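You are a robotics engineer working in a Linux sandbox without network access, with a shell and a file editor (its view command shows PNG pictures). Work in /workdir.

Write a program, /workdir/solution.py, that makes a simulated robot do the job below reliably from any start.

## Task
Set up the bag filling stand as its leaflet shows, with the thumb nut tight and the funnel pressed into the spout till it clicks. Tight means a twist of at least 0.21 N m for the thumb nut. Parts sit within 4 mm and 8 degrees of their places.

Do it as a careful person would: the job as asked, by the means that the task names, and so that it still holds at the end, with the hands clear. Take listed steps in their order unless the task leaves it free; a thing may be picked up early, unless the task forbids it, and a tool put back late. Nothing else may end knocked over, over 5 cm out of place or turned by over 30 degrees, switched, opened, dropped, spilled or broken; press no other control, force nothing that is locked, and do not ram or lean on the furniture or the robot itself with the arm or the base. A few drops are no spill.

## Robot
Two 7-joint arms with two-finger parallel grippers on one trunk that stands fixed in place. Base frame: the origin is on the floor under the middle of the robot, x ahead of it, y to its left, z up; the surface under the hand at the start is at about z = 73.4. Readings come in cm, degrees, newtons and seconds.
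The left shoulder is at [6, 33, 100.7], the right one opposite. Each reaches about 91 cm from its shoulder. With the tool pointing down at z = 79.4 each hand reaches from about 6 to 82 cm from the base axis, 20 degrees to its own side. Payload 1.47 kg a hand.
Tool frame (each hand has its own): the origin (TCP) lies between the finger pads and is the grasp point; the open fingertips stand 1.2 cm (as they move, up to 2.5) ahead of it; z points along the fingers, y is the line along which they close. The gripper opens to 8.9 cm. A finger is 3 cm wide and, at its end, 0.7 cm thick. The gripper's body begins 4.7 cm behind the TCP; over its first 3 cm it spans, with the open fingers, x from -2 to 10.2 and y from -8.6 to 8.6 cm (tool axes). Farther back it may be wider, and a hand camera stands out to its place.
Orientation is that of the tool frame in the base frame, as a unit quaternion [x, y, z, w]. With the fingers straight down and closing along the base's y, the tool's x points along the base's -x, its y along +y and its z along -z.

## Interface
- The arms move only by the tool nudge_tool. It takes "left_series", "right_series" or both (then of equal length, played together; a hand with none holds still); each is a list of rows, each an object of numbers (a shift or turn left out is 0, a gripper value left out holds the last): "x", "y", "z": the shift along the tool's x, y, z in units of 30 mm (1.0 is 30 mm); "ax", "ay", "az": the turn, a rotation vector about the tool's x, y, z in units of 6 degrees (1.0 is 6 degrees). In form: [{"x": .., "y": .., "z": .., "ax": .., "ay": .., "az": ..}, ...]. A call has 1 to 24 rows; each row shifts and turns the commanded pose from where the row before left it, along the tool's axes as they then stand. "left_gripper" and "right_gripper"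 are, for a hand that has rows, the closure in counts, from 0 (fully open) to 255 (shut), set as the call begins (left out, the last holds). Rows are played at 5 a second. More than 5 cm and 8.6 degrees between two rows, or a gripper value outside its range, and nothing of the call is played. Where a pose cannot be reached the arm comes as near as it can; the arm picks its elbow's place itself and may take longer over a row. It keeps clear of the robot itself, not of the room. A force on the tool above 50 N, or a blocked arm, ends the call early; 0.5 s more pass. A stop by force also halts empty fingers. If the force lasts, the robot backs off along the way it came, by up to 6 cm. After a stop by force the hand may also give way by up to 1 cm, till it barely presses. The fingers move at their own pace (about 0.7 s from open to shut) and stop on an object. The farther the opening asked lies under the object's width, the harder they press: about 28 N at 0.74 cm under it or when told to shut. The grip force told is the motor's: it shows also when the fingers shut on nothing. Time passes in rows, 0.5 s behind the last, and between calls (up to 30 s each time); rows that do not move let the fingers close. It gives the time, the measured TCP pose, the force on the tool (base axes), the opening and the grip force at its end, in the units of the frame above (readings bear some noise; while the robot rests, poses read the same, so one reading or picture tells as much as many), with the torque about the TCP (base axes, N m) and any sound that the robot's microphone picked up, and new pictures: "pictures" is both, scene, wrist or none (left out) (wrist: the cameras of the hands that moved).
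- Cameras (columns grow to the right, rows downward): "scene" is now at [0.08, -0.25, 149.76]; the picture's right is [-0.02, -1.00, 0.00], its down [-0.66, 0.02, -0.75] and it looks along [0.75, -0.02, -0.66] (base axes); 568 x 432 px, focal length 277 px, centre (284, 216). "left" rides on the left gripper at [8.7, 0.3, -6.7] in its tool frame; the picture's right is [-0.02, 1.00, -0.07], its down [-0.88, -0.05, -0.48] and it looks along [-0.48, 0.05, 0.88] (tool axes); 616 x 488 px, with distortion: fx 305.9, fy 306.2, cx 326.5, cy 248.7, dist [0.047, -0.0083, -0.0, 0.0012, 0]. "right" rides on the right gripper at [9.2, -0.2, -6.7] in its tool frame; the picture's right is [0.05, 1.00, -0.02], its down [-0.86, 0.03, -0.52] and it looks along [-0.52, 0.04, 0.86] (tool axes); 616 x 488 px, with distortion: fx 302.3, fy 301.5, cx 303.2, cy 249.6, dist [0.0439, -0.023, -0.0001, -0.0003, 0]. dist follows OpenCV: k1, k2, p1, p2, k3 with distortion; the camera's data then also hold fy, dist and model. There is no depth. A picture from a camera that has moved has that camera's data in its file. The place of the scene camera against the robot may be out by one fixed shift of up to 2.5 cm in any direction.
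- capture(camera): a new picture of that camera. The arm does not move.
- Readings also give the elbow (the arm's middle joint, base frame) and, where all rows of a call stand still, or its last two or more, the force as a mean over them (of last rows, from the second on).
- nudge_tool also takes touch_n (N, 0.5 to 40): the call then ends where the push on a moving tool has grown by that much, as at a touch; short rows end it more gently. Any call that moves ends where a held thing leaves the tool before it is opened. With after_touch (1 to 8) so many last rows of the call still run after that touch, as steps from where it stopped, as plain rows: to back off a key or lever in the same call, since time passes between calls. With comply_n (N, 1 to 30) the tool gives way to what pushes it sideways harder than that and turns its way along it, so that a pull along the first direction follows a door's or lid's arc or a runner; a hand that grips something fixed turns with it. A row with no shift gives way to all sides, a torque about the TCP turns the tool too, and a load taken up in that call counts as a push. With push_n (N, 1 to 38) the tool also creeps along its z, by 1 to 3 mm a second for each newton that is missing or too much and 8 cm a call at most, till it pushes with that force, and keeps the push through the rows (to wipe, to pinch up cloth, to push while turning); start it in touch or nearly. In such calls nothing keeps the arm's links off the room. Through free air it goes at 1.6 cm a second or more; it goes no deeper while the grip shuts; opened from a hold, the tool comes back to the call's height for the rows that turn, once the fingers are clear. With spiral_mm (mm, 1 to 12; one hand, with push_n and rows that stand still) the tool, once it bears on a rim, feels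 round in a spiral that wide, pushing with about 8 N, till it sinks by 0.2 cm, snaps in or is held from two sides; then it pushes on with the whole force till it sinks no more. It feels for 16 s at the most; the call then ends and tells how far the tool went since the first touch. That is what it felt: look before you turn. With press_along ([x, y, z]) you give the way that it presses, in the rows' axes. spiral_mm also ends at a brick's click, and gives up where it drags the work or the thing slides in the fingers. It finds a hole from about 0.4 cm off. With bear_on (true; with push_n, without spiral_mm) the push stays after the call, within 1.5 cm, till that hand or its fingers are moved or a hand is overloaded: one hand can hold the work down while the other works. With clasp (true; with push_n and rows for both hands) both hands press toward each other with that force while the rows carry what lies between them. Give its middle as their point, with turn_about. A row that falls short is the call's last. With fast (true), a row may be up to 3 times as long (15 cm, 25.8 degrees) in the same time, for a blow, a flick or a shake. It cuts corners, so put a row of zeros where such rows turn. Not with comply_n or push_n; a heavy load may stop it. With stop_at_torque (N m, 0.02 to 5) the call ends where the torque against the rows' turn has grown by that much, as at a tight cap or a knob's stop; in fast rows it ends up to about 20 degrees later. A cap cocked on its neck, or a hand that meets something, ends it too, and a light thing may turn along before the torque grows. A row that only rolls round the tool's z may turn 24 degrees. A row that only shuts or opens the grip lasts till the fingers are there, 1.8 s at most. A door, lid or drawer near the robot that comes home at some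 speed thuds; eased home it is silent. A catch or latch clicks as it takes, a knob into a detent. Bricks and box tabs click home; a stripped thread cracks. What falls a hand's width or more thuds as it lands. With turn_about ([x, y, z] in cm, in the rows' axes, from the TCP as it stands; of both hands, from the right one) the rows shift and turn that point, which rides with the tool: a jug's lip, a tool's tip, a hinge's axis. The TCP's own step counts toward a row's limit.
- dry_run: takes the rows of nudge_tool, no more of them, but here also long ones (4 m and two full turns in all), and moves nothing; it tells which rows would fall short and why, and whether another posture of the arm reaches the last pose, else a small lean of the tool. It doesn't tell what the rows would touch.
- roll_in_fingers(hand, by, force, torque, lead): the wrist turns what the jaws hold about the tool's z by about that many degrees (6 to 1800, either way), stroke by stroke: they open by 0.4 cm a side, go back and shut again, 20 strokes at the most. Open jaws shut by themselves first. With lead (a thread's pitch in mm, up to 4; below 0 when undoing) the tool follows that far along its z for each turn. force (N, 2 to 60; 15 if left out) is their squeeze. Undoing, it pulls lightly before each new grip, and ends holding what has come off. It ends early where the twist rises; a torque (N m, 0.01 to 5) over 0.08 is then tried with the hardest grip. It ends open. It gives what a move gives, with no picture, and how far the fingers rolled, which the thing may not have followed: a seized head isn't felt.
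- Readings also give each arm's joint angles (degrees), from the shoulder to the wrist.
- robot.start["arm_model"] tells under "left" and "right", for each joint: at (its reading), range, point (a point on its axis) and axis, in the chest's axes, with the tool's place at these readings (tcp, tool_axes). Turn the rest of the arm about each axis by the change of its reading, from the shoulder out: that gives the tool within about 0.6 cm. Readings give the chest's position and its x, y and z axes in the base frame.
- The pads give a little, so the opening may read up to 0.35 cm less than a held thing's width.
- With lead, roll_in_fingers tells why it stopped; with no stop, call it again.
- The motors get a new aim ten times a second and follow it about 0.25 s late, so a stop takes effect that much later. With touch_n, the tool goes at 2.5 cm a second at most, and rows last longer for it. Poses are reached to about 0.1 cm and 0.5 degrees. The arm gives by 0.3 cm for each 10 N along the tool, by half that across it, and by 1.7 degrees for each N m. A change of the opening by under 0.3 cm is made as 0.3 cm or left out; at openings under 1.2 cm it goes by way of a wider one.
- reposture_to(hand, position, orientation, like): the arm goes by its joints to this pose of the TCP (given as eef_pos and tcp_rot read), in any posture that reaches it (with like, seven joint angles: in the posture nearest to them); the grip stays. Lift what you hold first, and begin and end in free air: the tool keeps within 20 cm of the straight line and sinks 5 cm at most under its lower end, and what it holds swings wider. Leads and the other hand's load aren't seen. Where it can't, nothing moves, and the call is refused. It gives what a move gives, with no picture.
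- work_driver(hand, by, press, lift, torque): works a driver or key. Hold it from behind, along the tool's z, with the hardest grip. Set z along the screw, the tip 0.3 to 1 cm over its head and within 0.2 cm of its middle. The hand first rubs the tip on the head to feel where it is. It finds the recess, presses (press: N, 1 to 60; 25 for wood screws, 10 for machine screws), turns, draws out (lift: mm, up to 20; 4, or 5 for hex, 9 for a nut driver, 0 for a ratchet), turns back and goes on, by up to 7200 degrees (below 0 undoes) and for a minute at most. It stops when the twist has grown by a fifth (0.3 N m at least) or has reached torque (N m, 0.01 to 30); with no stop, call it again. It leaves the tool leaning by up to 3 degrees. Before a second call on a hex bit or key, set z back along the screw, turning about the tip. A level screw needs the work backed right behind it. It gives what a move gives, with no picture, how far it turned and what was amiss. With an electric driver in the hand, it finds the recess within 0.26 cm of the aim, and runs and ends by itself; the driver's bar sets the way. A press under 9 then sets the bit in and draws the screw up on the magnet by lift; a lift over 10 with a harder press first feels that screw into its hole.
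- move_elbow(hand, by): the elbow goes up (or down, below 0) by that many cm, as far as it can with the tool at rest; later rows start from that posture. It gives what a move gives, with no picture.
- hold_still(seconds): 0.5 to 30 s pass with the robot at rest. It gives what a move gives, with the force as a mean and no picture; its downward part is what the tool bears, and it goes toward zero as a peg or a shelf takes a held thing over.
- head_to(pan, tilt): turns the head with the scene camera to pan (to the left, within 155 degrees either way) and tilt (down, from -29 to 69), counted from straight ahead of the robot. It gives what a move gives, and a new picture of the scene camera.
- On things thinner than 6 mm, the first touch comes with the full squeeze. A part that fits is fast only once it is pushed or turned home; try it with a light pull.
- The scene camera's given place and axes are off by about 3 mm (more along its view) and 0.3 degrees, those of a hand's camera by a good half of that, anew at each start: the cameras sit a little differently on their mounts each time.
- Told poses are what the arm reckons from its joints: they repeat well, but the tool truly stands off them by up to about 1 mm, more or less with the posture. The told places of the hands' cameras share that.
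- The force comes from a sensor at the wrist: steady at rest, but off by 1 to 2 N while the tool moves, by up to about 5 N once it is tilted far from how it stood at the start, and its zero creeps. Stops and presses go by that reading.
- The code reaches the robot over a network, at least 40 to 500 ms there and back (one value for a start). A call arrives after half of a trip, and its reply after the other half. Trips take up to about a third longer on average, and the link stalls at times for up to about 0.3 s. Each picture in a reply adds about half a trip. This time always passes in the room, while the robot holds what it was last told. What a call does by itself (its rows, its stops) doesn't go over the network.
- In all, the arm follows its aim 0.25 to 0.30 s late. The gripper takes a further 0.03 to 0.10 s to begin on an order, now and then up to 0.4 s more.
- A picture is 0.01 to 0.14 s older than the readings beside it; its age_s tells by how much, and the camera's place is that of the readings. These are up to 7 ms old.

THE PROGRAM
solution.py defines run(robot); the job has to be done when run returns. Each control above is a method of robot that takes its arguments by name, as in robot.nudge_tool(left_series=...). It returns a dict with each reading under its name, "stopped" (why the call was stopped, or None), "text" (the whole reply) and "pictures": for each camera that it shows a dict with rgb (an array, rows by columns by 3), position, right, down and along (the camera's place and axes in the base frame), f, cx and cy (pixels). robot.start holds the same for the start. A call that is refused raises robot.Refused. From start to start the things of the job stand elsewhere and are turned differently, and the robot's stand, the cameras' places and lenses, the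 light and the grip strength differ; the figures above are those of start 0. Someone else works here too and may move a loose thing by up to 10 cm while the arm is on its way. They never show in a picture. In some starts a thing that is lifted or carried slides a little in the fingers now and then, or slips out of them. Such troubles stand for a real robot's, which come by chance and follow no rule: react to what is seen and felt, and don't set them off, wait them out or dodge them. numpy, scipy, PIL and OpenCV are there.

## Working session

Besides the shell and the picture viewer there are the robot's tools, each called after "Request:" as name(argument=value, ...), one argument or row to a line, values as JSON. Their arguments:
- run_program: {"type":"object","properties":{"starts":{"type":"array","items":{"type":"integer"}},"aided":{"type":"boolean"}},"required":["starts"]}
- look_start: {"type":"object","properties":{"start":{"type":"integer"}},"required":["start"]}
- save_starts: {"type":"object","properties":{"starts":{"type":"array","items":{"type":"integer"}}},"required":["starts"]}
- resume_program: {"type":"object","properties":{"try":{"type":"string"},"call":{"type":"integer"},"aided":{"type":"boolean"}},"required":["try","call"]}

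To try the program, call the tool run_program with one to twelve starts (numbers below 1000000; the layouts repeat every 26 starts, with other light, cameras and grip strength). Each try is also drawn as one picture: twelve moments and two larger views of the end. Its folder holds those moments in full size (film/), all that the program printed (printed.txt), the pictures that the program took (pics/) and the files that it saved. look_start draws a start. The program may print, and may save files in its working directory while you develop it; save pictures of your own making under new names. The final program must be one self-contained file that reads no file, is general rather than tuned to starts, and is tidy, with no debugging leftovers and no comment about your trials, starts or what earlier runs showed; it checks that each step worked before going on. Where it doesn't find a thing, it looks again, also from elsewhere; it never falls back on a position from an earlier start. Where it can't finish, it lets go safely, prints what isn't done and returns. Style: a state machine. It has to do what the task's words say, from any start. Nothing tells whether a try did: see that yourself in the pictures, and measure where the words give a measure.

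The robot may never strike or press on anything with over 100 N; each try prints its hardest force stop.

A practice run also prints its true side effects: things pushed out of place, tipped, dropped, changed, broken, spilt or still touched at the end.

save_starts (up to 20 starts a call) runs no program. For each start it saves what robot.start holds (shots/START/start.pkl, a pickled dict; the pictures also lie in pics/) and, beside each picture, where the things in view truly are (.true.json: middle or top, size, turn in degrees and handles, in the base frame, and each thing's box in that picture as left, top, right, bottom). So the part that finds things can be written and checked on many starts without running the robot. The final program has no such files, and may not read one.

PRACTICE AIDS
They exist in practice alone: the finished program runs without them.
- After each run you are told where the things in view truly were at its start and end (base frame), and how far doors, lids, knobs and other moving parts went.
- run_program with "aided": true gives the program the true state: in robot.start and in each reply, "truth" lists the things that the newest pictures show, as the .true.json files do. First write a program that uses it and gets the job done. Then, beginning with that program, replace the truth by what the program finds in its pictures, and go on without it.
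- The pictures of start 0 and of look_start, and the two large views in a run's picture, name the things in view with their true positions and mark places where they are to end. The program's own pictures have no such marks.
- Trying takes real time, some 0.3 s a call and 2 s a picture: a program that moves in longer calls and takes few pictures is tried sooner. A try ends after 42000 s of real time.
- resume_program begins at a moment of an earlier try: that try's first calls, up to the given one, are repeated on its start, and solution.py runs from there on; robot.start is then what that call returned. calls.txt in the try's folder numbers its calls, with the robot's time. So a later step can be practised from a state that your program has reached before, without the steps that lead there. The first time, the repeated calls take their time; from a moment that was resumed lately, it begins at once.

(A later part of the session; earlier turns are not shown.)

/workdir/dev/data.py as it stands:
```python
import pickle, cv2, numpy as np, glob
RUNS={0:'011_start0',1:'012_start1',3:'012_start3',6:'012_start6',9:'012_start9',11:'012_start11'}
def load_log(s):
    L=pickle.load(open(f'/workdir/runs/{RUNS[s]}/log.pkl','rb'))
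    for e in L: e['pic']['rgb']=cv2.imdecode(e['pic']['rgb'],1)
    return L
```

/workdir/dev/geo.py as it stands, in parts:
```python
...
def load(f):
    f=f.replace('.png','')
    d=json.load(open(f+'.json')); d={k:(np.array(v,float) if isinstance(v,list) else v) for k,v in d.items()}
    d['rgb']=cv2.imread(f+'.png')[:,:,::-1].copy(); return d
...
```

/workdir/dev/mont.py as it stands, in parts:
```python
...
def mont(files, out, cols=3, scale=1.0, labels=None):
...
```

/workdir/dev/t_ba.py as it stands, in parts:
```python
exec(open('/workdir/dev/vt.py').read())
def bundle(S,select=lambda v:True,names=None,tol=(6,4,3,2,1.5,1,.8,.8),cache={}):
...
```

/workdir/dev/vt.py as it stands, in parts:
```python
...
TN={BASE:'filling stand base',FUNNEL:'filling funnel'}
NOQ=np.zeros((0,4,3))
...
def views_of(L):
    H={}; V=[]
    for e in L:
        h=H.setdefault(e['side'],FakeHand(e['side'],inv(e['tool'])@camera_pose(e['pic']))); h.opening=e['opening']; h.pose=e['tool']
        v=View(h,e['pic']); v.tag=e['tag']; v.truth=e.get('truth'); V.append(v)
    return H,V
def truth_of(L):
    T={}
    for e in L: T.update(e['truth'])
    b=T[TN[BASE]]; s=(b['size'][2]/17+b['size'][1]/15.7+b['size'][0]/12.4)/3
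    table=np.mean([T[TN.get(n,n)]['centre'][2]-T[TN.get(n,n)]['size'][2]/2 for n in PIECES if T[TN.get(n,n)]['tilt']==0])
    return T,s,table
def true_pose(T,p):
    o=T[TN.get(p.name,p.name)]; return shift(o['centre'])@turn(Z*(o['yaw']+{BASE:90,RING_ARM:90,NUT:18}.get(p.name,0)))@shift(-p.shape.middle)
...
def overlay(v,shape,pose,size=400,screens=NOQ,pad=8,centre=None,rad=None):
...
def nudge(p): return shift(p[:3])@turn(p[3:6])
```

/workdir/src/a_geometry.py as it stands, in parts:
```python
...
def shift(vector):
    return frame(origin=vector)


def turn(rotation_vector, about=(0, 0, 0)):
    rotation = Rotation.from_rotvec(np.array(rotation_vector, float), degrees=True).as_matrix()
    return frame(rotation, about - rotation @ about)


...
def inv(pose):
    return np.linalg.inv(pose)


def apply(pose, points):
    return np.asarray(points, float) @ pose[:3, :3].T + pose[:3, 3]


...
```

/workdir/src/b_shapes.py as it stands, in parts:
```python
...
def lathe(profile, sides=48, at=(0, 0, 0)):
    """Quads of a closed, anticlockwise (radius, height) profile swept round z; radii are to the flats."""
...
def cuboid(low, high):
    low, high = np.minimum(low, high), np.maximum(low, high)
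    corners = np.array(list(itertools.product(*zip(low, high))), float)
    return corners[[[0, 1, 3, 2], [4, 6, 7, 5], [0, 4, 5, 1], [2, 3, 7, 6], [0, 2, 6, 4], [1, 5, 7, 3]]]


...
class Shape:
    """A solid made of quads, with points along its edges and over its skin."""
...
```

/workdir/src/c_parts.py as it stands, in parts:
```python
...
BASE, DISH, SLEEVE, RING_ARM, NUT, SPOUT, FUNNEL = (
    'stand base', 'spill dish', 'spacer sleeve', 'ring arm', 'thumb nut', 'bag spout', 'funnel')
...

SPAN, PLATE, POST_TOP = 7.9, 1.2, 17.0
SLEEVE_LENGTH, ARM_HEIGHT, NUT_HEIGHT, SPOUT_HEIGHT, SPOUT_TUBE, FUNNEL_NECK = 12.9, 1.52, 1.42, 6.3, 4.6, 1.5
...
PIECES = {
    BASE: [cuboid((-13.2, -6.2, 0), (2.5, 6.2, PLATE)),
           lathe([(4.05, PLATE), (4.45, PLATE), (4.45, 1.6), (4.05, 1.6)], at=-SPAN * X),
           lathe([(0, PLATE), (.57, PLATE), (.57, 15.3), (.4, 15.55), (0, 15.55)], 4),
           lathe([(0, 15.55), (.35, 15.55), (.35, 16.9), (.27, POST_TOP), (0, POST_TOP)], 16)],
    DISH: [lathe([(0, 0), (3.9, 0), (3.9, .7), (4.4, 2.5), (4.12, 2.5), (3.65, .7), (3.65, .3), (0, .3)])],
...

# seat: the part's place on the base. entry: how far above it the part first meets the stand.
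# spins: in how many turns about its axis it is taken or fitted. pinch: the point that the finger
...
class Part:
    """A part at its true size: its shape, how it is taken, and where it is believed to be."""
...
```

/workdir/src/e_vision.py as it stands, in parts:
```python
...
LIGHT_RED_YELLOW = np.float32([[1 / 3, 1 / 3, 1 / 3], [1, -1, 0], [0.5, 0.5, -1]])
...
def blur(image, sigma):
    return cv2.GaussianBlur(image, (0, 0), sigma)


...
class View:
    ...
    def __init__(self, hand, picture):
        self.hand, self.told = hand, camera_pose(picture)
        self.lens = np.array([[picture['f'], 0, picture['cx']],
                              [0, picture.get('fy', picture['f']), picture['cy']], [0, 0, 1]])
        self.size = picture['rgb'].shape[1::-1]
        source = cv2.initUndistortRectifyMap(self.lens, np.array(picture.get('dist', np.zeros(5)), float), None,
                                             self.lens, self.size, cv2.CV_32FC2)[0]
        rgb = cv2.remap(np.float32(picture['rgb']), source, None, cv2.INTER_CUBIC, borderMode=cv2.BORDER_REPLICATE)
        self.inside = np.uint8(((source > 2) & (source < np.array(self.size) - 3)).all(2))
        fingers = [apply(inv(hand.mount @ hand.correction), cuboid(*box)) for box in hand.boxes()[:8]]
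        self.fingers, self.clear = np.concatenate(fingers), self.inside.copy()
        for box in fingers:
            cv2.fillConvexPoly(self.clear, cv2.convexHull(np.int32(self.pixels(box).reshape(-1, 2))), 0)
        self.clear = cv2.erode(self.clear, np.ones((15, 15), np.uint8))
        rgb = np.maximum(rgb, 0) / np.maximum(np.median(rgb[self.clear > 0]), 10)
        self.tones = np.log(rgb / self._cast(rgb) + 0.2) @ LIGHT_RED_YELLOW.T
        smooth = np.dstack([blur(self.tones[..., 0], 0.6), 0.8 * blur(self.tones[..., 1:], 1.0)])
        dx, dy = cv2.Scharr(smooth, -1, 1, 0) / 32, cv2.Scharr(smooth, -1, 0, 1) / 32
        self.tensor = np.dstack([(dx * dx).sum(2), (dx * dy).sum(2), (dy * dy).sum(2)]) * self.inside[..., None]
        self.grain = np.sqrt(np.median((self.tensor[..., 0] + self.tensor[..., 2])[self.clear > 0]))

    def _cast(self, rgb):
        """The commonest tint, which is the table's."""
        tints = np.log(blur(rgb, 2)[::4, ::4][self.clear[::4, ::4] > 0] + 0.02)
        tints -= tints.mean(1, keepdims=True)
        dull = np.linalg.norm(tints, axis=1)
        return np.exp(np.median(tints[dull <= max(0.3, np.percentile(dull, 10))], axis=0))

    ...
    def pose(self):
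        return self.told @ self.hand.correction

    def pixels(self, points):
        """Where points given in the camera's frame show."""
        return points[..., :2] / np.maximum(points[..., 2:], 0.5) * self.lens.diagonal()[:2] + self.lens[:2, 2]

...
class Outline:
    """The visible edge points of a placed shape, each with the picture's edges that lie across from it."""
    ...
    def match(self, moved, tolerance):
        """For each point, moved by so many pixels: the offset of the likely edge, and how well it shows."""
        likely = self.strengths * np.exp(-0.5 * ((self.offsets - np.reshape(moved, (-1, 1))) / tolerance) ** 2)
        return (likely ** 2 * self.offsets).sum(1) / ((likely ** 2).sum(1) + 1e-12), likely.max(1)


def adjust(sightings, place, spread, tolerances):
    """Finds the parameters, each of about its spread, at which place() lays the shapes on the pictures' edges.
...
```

View /workdir/dev/m.png

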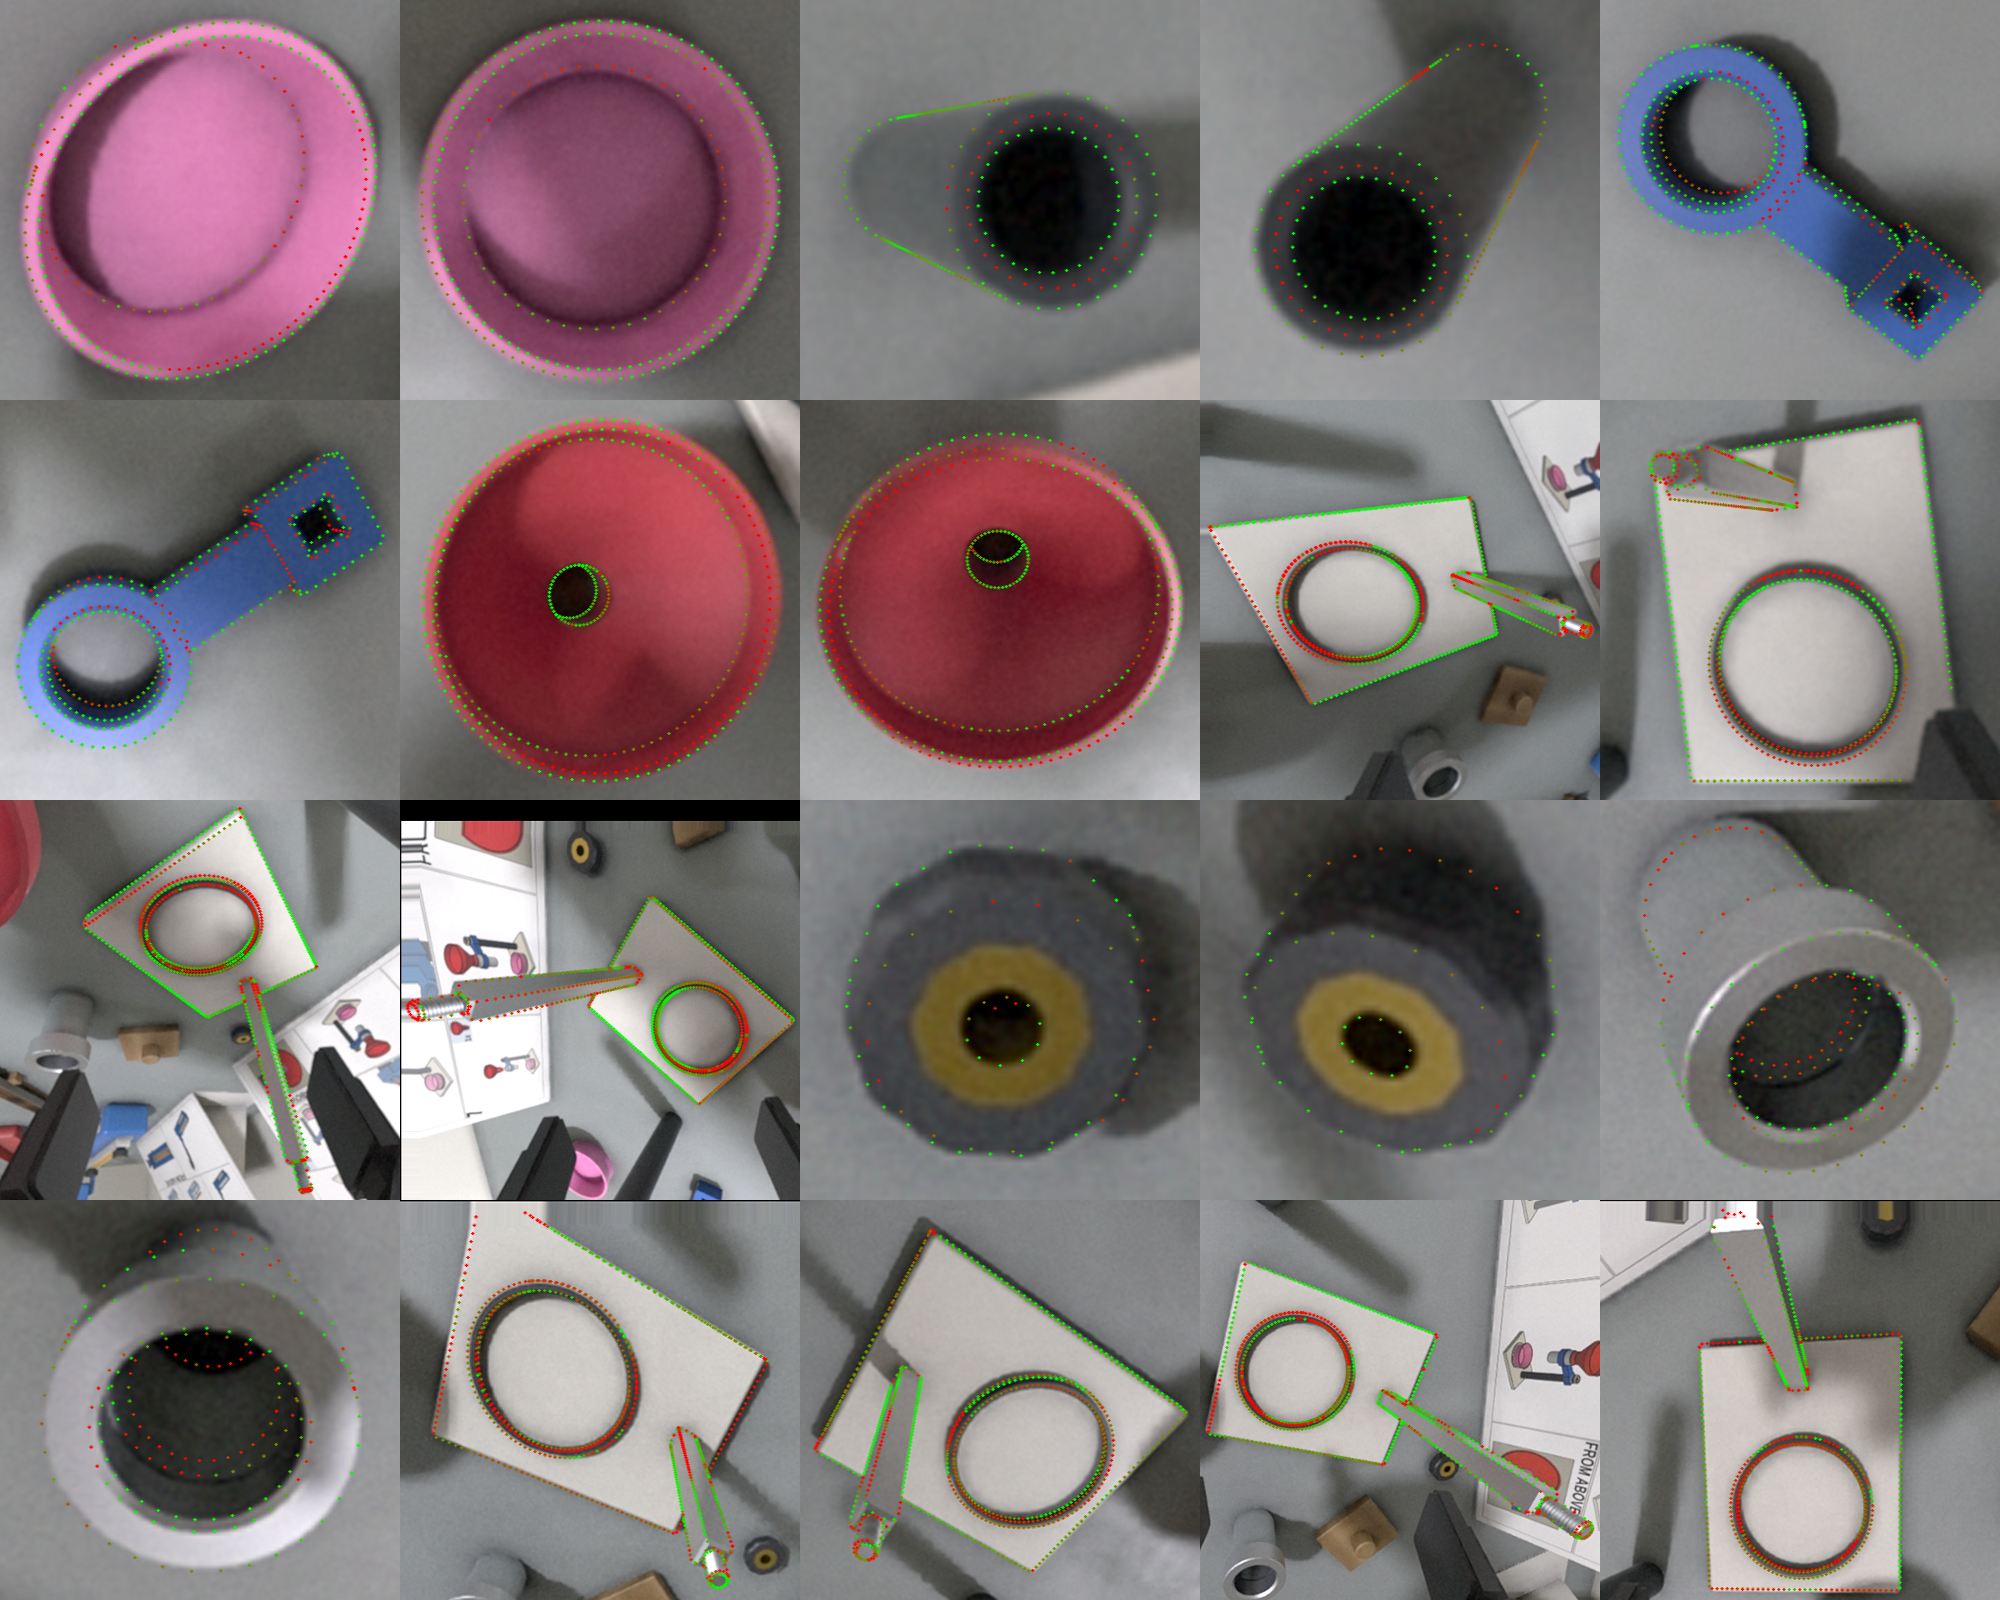

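```bash
cd /workdir && python3 - <<'E'
s=open('src/e_vision.py').read()
old=s[s.index("        self.tones = np.log"):s.index("        self.grain =")]
new='''        rgb = rgb / self._cast(rgb)
        self.tones = np.log(rgb + 0.2) @ LIGHT_RED_YELLOW.T
        opposed = rgb @ LIGHT_RED_YELLOW.T
        smooth = np.dstack([blur(opposed[..., 0], 0.6), 0.8 * blur(opposed[..., 1:], 1.0)])
        gain = (self.inside / 32 / (blur(opposed[..., 0], 5) + 0.2))[..., None]
        dx, dy = gain * cv2.Scharr(smooth, -1, 1, 0), gain * cv2.Scharr(smooth, -1, 0, 1)
        self.tensor = np.float32(np.dstack([(dx * dx).sum(2), (dx * dy).sum(2), (dy * dy).sum(2)]))
'''
open('src/e_vision.py','w').write(s.replace(old,new))
E
cat > dev/t_zoom.py <<'E'
exec(open('/workdir/dev/t_ba.py').read().split("if __name__")[0])
ims=[];ims2=[]
for S in (0,1,9):
    si,key,P,Q,_,_=bundle(S)
    for (v,sh,_),i in zip(si,key):
        if i==0 and v.tag in('post',BASE):
            t=adjust([(v,sh,NOQ)],lambda t:[nudge(t)@inv(v.pose)@Q[0]],[.2]*3+[.3]*3,(3,2,1,1))
            q=v.pose@nudge(t)@inv(v.pose)@Q[0]; print(t)
            ims.append(overlay(v,sh,q,330,centre=(0,0,15.8),rad=30)); ims2.append(overlay(v,sh,q,500,centre=(-7.9,0,1.4),rad=75))
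mont(ims,'dev/m.png',6); mont(ims2[::3],'dev/m2.png',4)
E
python3 dev/t_zoom.py
```

```text
0 L [ 0.08 -0.06  0.34 -0.07  0.15 -0.2 ] R [ 0.06  0.11  0.1  -0.12  0.06 -0.08] scale 1.0000*0.9985 table -0.01 max part shift 0.19 236 5.9s
[ 0.08 -0.15  0.19 -0.16 -0.31 -0.18]
[ 0.01 -0.12  0.23 -0.13 -0.07 -0.1 ]
[ 0.03 -0.13  0.09 -0.25 -0.02 -0.26]
[-0.14 -0.17  0.03 -0.36  0.36  0.22]
[ 0.03  0.08  0.15  0.21 -0.37 -0.15]
[ 0.   -0.06  0.19 -0.13  0.01 -0.01]
[ 0.22 -0.08  0.05 -0.22 -0.62 -0.26]
[ 0.19 -0.1   0.08 -0.21 -0.39 -0.16]
1 L [-0.2   0.07 -0.04 -0.04 -0.06  0.1 ] R [ 0.12  0.28  0.06 -0.09 -0.02  0.06] scale 1.0135*0.9945 table -0.01 max part shift 0.17 201 4.9s
[ 0.11 -0.1   0.15 -0.35 -0.33 -0.18]
[ 0.02 -0.08 -0.03 -0.06  0.28  0.19]
[ 0.11  0.02  0.06 -0.04 -0.23 -0.16]
[ 0.12 -0.01  0.05 -0.16  0.22  0.07]
[ 0.12  0.03 -0.01 -0.01 -0.41 -0.28]
[-0.13  0.04  0.03 -0.03  0.32  0.12]
[-0.03  0.06 -0.25 -0.02 -0.11 -0.24]
[-0.13 -0.01 -0.04 -0.29  0.4   0.25]
9 L [ 0.02  0.06  0.12 -0.15  0.13 -0.01] R [ 0.25 -0.07 -0.28  0.21  0.04 -0.02] scale 1.0244*0.9967 table +0.09 max part shift 0.08 234 7.1s
[ 0.02 -0.11  0.04 -0.31 -0.14 -0.06]
[ 0.11 -0.05  0.09 -0.1   0.01  0.09]
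[ 0.    0.07 -0.15 -0.07 -0.14 -0.22]
[ 0.15 -0.11 -0.03 -0.16 -0.01  0.11]
[ 0.03  0.07  0.06  0.21 -0.17 -0.18]
[-0.06 -0.06  0.19 -0.1   0.1  -0.05]
[ 0.22  0.05 -0.07  0.11 -0.41 -0.28]
[-0.06 -0.03  0.13  0.03  0.21  0.01]
```

View /workdir/dev/m.png

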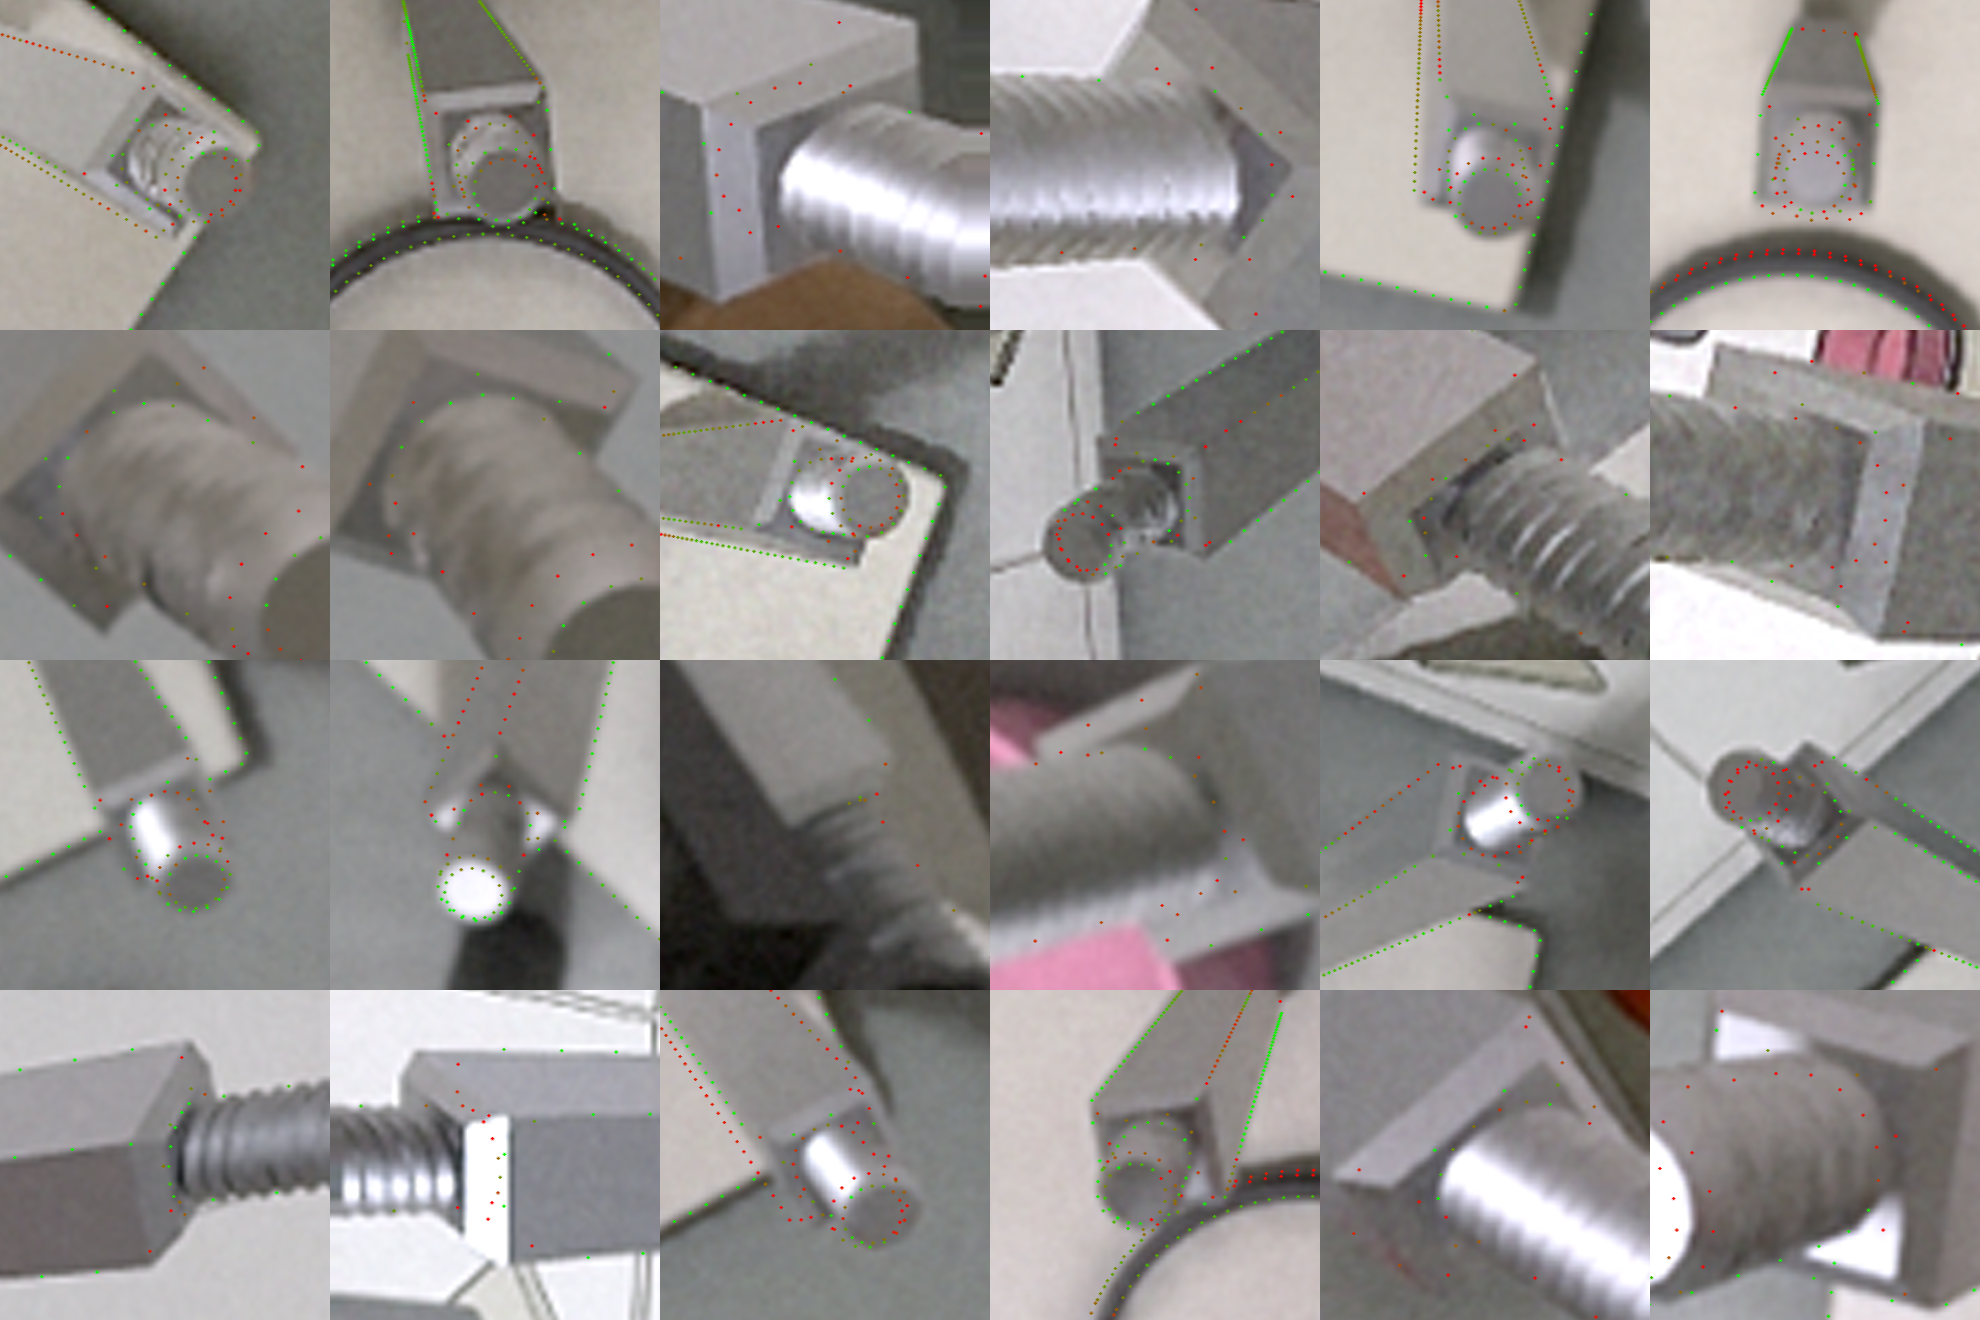

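View /workdir/dev/m2.png

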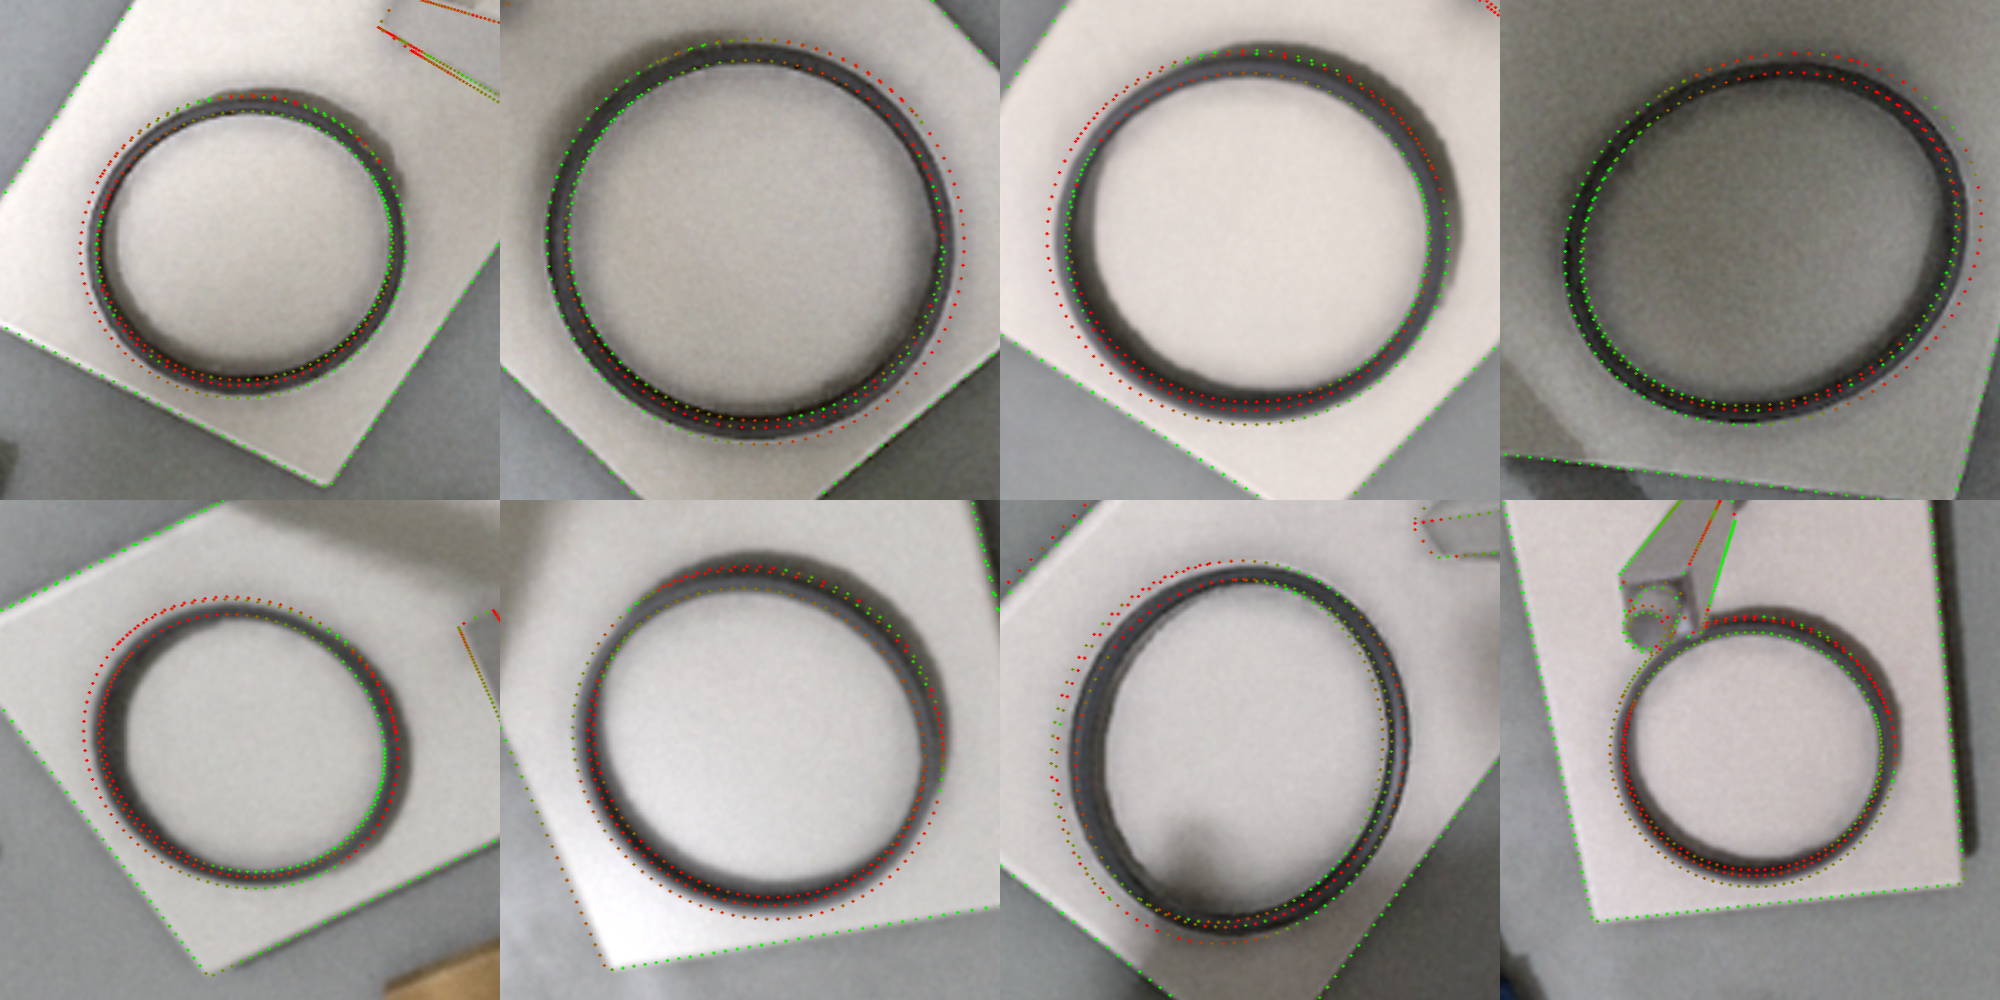

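```bash
cd /workdir && cat > dev/t_dims.py <<'E'
exec(open('/workdir/dev/vt.py').read())
Shape._sample_skin=lambda s:None
D={BASE:dict(x0=-13.2,x1=2.5,hw=6.2,pl=1.2,sp=7.85,ri=3.95,ro=4.35,rh=1.45,pw=.57,pz=15.25,pw2=.42,pz2=15.5,sr=.35,top=17.0),
 DISH:dict(r0=3.8,r1=4.4,h=2.5,r2=4.12,r3=3.55,f=.3),
 SLEEVE:dict(r=1.3,h=12.9,ri=.88),
 RING_ARM:dict(ri=1.8,ro=2.67,h=1.52,rc=2.0,hc=1.3,sp=7.85,w=1.03,b=1.52,s=.62),
 NUT:dict(r0=1.3,r=1.45,c=.2,h=1.42,ry=.85,ri=.36),
 SPOUT:dict(r0=1.45,r=1.72,c=.6,t=4.6,R=2.29,h=6.3,rc=1.55,ri=1.4),
 FUNNEL:dict(rn=1.42,n=1.5,rc=1.95,c=2.4,R=5.15,k=5.9,h=7.6,Ri=4.9,ki=6.0,rt=1.1,t=2.4,rb=1.1)}
def pieces(n,d):
    g=type('o',(),d)
    if n==BASE: return [cuboid((g.x0,-g.hw,0),(g.x1,g.hw,g.pl)),lathe([(g.ri,g.pl),(g.ro,g.pl),(g.ro,g.rh),(g.ri,g.rh)],at=-g.sp*X),lathe([(0,g.pl),(g.pw,g.pl),(g.pw,g.pz),(g.pw2,g.pz2),(0,g.pz2)],4),lathe([(0,g.pz2),(g.sr,g.pz2),(g.sr,g.top),(0,g.top)],16)]
    if n==DISH: return [lathe([(0,0),(g.r0,0),(g.r1,g.h),(g.r2,g.h),(g.r3,g.f),(0,g.f)])]
    if n==SLEEVE: return [lathe([(g.ri,0),(g.r,0),(g.r,g.h),(g.ri,g.h)],32)]
    if n==RING_ARM: return [lathe([(g.ri,0),(g.ro,0),(g.ro,g.h),(g.rc,g.h),(g.ri,g.hc)],at=-g.sp*X),cuboid((-5.4,-g.w,0),(-g.b,g.w,g.h)),lathe([(g.s,0),(g.b,0),(g.b,g.h),(g.s,g.h)],4)]
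    if n==NUT: return [lathe([(g.ri,0),(g.r0,0),(g.r,g.c),(g.r,g.h-g.c),(g.r0,g.h),(g.ry,g.h),(g.ry,g.h+.02),(g.ri,g.h+.02)],10)]
    if n==SPOUT: return [lathe([(g.ri,0),(g.r0,0),(g.r,g.c),(g.r,g.t),(g.R,g.t),(g.R,g.h),(g.rc,g.h)],32)]
    if n==FUNNEL: return [lathe([(g.rb,0),(g.rn,0),(g.rn,g.n),(g.rc,g.n),(g.rc,g.c),(1.5,g.c),(g.R,g.k),(g.R,g.h),(g.Ri,g.h),(g.Ri,g.ki),(g.rt,g.t)])]
K=[(n,k) for n in D for k in D[n]]; D0=np.array([D[n][k] for n,k in K])
ST={}
for S in (0,1,3,6,9):
    L=load_log(S); H,V=views_of(L)
    for v in V: del v.tones
    T,s,table=truth_of(L); P=[Part(n,s) for n in PIECES if T[TN.get(n,n)]['tilt']==0]
    for p in P: p.pose=true_pose(T,p); p.pose[2,3]=table
    si=[]
    for j,v in enumerate(V):
        for i,p in enumerate(P):
            o=v.truth.get(TN.get(p.name,p.name))
            if o is None or np.abs(np.subtract(o['centre'],T[TN.get(p.name,p.name)]['centre'])).max()>.2: continue
            si.append((j,i))
    spread=np.array([.2,.2,.3,.3,.3,.3]*2+[.002,.03]+[.04,.04,.4]*len(P)+[.06,.06,.06,.1,.1,.1]*len(V))
    ST[S]=(V,P,s,si,spread,np.zeros(len(spread)))
for tol in (4,3,2,2,1.5,1.5,1,1,1,.8,.8,.8):
    SH={n:Shape(*pieces(n,D[n])) for n in D}; DP={}
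    for n,k in K:
        for h in (.01,-.01,.002,-.002):
            e=Shape(*pieces(n,{**D[n],k:D[n][k]+h})).edge_points
            if len(e)==len(SH[n].edge_points):
                d=(e-SH[n].edge_points)/h; d-=SH[n].edge_ways*(d*SH[n].edge_ways).sum(1)[:,None]; DP[n,k]=d; break
    cur=np.array([D[n][k] for n,k in K]); AA=np.eye(len(K))/.1**2; bb=(D0-cur)/.1**2; back=[]; sup=[]
    for S,(V,P,s,si,spread,t) in ST.items():
        m=len(t); A=np.diag(np.r_[1/spread**2,np.zeros(len(K))]); b=np.r_[-t/spread**2,np.zeros(len(K))]
        for j,i in si:
            v=V[j]; p=P[i]; c=6*(v.hand.side=='right'); o0=14+3*len(P)+6*j
            idx=np.r_[c:c+6,12,13,14+3*i:17+3*i,o0:o0+6]
            f=lambda u: inv(v.told@nudge(u[:6]+u[11:]))@p.pose@shift((u[8],u[9],u[7]))@turn(Z*u[10])@np.diag([s*(1+u[6])]*3+[1])
            M=f(t[idx]); o=Outline(v,SH[p.name],M,NOQ,3*tol)
            if not len(o.points): continue
            J=[1e4*((v.pixels(apply(f(t[idx]+1e-4*e),o.points))-o.pixels)*o.normals).sum(1) for e in np.eye(17)[:11]]; J+=J[:6]
            ks=[q for q,(n,k) in enumerate(K) if n==p.name]
            J+=[1e4*((v.pixels(apply(M,o.points+1e-4*DP[K[q]][o.index]))-o.pixels)*o.normals).sum(1) for q in ks]
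            J=np.array(J); off,su=o.match(0,tol); W=J*(o.weights*su/(25*tol**2)); ii=np.r_[idx,m+np.array(ks)]
            A[np.ix_(ii,ii)]+=W@J.T; b[ii]+=W@off; sup.append(su.mean())
        Ai=np.linalg.inv(A[:m,:m]); AA+=A[m:,m:]-A[m:,:m]@Ai@A[:m,m:]; bb+=b[m:]-A[m:,:m]@Ai@b[:m]; back.append((t,Ai,A[:m,m:],b[:m]))
    dd=np.linalg.solve(AA,bb)*1.3
    for t,Ai,B,b in back: t+=Ai@(1.3*b-B@dd)
    for (n,k),x in zip(K,dd): D[n][k]+=x
    print(tol,np.mean(sup),flush=True)
for n in D: print(n,{k:round(float(x),3) for k,x in D[n].items()})
for S,(V,P,s,si,spread,t) in ST.items(): print(S,t[:12],t[12:14].round(4),'jitter',t[14+3*len(P):].reshape(-1,6).std(0))
pickle.dump({S:x[5][:12] for S,x in ST.items()},open('/workdir/dev/cal.pkl','wb'))
E
time python3 dev/t_dims.py
```

```text
4 0.7614398619976651
3 0.7799352341797577
2 0.7470651750202812
2 0.7676660780324007
1.5 0.7368465206917006
1.5 0.7433788092702779
1 0.6798569087177776
1 0.6852103403001691
1 0.6872919325496507
0.8 0.6494812423794215
0.8 0.6521271507879856
0.8 0.6531568901916496
stand base {'x0': -13.347, 'x1': 2.319, 'hw': 6.165, 'pl': 1.103, 'sp': 7.881, 'ri': 3.908, 'ro': 4.297, 'rh': 1.351, 'pw': 0.571, 'pz': 15.378, 'pw2': 0.434, 'pz2': 15.534, 'sr': 0.356, 'top': 16.881}
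spill dish {'r0': 3.782, 'r1': 4.393, 'h': 2.449, 'r2': 4.394, 'r3': 3.503, 'f': 0.417}
spacer sleeve {'r': 1.255, 'h': 12.812, 'ri': 0.893}
ring arm {'ri': 1.921, 'ro': 2.653, 'h': 1.457, 'rc': 1.82, 'hc': 1.3, 'sp': 7.899, 'w': 1.026, 'b': 1.536, 's': 0.646}
thumb nut {'r0': 1.366, 'r': 1.453, 'c': 0.201, 'h': 1.395, 'ry': 0.839, 'ri': 0.389}
bag spout {'r0': 1.591, 'r': 1.757, 'c': 0.417, 't': 4.77, 'R': 2.276, 'h': 6.195, 'rc': 1.526, 'ri': 1.409}
funnel {'rn': 1.375, 'n': 1.33, 'rc': 1.99, 'c': 2.442, 'R': 5.088, 'k': 6.183, 'h': 7.727, 'Ri': 5.062, 'ki': 6.097, 'rt': 1.134, 't': 2.458, 'rb': 1.217}
0 [ 0.14 -0.04  0.37 -0.07  0.14 -0.1   0.16  0.15  0.14 -0.16  0.01 -0.06] [0.   0.01] jitter [0.03 0.03 0.02 0.04 0.04 0.04]
1 [-0.21  0.1  -0.03  0.02 -0.05  0.09  0.13  0.28  0.12 -0.1  -0.04  0.06] [0. 0.] jitter [0.01 0.01 0.02 0.02 0.02 0.02]
3 [-0.17  0.05  0.17  0.08  0.17  0.01  0.08  0.12 -0.22 -0.16  0.33 -0.04] [0.   0.02] jitter [0.03 0.02 0.03 0.04 0.05 0.03]
6 [-0.02 -0.09  0.22 -0.22  0.18 -0.03  0.03  0.15 -0.11 -0.06  0.14  0.04] [0.   0.07] jitter [0.03 0.03 0.04 0.06 0.05 0.05]
9 [ 0.05  0.07  0.2  -0.09  0.09  0.02  0.23 -0.15 -0.2   0.03  0.06  0.04] [0.   0.04] jitter [0.02 0.02 0.02 0.03 0.03 0.03]
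real	1m1.727s
user	1m19.393s
sys	0m1.563s
```

```bash
cd /workdir && python3 - <<'E'
s=open('src/c_parts.py').read()
old=s[s.index("SPAN, PLATE"):s.index("# seat: the part")]
new='''SPAN, PLATE, POST_TOP = 7.89, 1.15, 16.92
SLEEVE_LENGTH, ARM_HEIGHT, NUT_HEIGHT, SPOUT_HEIGHT, SPOUT_TUBE, FUNNEL_NECK = 12.87, 1.5, 1.4, 6.25, 4.7, 1.4
ARM_TOP = PLATE + SLEEVE_LENGTH + ARM_HEIGHT

PIECES = {
    BASE: [cuboid((-13.35, -6.16, 0), (2.32, 6.16, PLATE)),
           lathe([(3.91, PLATE), (4.3, PLATE), (4.3, 1.35), (3.91, 1.35)], at=-SPAN * X),
           lathe([(0, PLATE), (.57, PLATE), (.57, 15.35), (.42, ARM_TOP), (0, ARM_TOP)], 4),
           lathe([(0, ARM_TOP), (.36, ARM_TOP), (.36, POST_TOP), (0, POST_TOP)], 16)],
    DISH: [lathe([(0, 0), (3.78, 0), (4.39, 2.45), (3.5, .4), (0, .4)])],
    SLEEVE: [lathe([(.89, 0), (1.26, 0), (1.26, SLEEVE_LENGTH), (.89, SLEEVE_LENGTH)], 32)],
    RING_ARM: [lathe([(1.86, 0), (2.65, 0), (2.65, ARM_HEIGHT), (1.86, ARM_HEIGHT)], at=-SPAN * X),
               cuboid((-5.4, -1.03, 0), (-1.53, 1.03, ARM_HEIGHT)),
               lathe([(.64, 0), (1.53, 0), (1.53, ARM_HEIGHT), (.64, ARM_HEIGHT)], 4)],
    NUT: [lathe([(.39, 0), (.84, 0), (.84, .02), (1.36, .02), (1.45, .2), (1.45, 1.2), (1.36, 1.38), (.84, 1.38),
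                 (.84, NUT_HEIGHT), (.39, NUT_HEIGHT)], 10)],
    SPOUT: [lathe([(1.4, 0), (1.59, 0), (1.75, .45), (1.75, SPOUT_TUBE), (2.28, SPOUT_TUBE), (2.28, SPOUT_HEIGHT),
                   (1.52, SPOUT_HEIGHT)], 32)],
    FUNNEL: [lathe([(1.2, 0), (1.39, 0), (1.39, FUNNEL_NECK), (1.98, FUNNEL_NECK), (1.98, 2.44), (1.5, 2.44),
                    (5.1, 6.1), (5.1, 7.68), (4.95, 6.15), (1.13, 2.46)])],
}

'''
open('src/c_parts.py','w').write(s.replace(old,new))
E
cat > dev/t_cal.py <<'E'
exec(open('/workdir/dev/t_ba.py').read().split("if __name__")[0])
import io,contextlib
ref=pickle.load(open('dev/cal.pkl','rb'))
for S in ref:
  for tag,sel,names in (('none',None,None),('survey',lambda v:v.tag in('survey',),None),('sv+start',lambda v:v.tag in('survey','start'),None),('base only',lambda v:v.tag in('survey','post',BASE),[BASE]),('sv+post',lambda v:v.tag in('survey','post'),None),('all',lambda v:True,None)):
    with contextlib.redirect_stdout(io.StringIO()): si,key,P,Q,s1,s0=bundle(S,sel or (lambda v:True),names,**({} if sel else dict(tol=())))
    H={v.hand.side:v.hand for v,_,_ in si}; out=[]
    for k,c in (('left',0),('right',6)):
        h=H[k]; q=apply(inv(h.mount@nudge(ref[S][c:c+6])),(0,0,3)); out.append(apply(h.mount@h.correction,q)-(0,0,3))
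    print(S,'%10s'%tag,*out,'scale %.4f'%(s1/s0),'base',(Q[0]-P[0].pose)[:3,3])
E
python3 dev/t_cal.py
```

```text
0       none [ 0.16 -0.19 -0.32] [ 0.21 -0.18 -0.01] scale 1.0000 base [0. 0. 0.]
0     survey [ 0.07 -0.02 -0.2 ] [ 0.13 -0.02 -0.18] scale 1.0018 base [0.04 0.09 0.18]
0   sv+start [ 0.04 -0.02 -0.15] [ 0.03  0.   -0.13] scale 1.0017 base [0.01 0.09 0.1 ]
0  base only [ 0.02 -0.04  0.07] [ 0.11 -0.09  0.01] scale 1.0006 base [ 0.09  0.12 -0.03]
0    sv+post [-0.05  0.04 -0.08] [ 0.05 -0.   -0.07] scale 1.0006 base [-0.01  0.07  0.07]
0        all [ 0.03 -0.04  0.04] [ 0.08 -0.07  0.04] scale 1.0019 base [ 0.08  0.12 -0.05]
1       none [0.07 0.22 0.06] [ 0.31 -0.12  0.07] scale 1.0000 base [0. 0. 0.]
1     survey [0.08 0.06 0.04] [ 0.1  -0.03  0.  ] scale 0.9991 base [ 0.08 -0.06  0.01]
1   sv+start [-0.02  0.07  0.07] [ 0.01 -0.01  0.04] scale 0.9997 base [ 0.03 -0.08 -0.08]
1  base only [ 0.03 -0.01 -0.01] [ 0.03 -0.01 -0.02] scale 1.0009 base [ 0.   -0.07 -0.03]
1    sv+post [0.02 0.01 0.03] [0.02 0.01 0.02] scale 1.0005 base [ 0.03 -0.07 -0.05]
1        all [ 0.02 -0.01 -0.  ] [ 0.02 -0.01 -0.04] scale 1.0005 base [-0.   -0.07 -0.01]
3       none [ 0.12  0.14 -0.13] [ 0.01 -0.14  0.28] scale 1.0000 base [0. 0. 0.]
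3     survey [0.02 0.03 0.07] [ 0.02  0.07 -0.01] scale 1.0003 base [ 0.08  0.07 -0.05]
3   sv+start [-0.    0.    0.01] [0.06 0.01 0.1 ] scale 0.9980 base [0.04 0.12 0.05]
3  base only [ 0.01  0.01 -0.02] [-0.02 -0.   -0.06] scale 0.9999 base [0.03 0.05 0.04]
3    sv+post [ 0.05  0.02 -0.05] [ 0.03 -0.02 -0.1 ] scale 0.9989 base [0.07 0.11 0.09]
3        all [-0.   -0.   -0.01] [-0.02  0.    0.  ] scale 0.9996 base [0.03 0.06 0.03]
6       none [ 0.07 -0.04 -0.2 ] [ 0.08 -0.07  0.17] scale 1.0000 base [0. 0. 0.]
6     survey [ 0.01 -0.03 -0.06] [ 0.01  0.02 -0.04] scale 1.0002 base [ 0.05 -0.02  0.08]
6   sv+start [ 0.02 -0.08 -0.01] [-0.01  0.02 -0.07] scale 0.9990 base [ 0.03 -0.04  0.14]
6  base only [ 0.05  0.02 -0.14] [-0.03  0.02 -0.04] scale 0.9993 base [ 0.05 -0.05  0.2 ]
6    sv+post [ 0.09 -0.03 -0.14] [-0.04  0.01 -0.1 ] scale 1.0009 base [ 0.04 -0.04  0.13]
6        all [ 0.05  0.01 -0.06] [-0.02 -0.01 -0.02] scale 0.9997 base [ 0.06 -0.06  0.12]
9       none [ 0.18 -0.06 -0.12] [-0.24 -0.23  0.11] scale 1.0000 base [0. 0. 0.]
9     survey [ 0.   -0.06 -0.05] [-0.01 -0.02 -0.03] scale 1.0004 base [ 0.02  0.1  -0.03]
9   sv+start [ 0.   -0.04 -0.02] [ 0.05  0.03 -0.1 ] scale 0.9993 base [0.06 0.06 0.09]
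9  base only [ 0.03 -0.01  0.04] [ 0.01  0.04 -0.04] scale 1.0000 base [0.03 0.   0.06]
9    sv+post [ 0.   -0.04 -0.05] [ 0.03  0.03 -0.07] scale 1.0007 base [0.03 0.06 0.05]
9        all [ 0.05 -0.01 -0.04] [ 0.01  0.03 -0.05] scale 1.0007 base [0.03 0.02 0.07]
```

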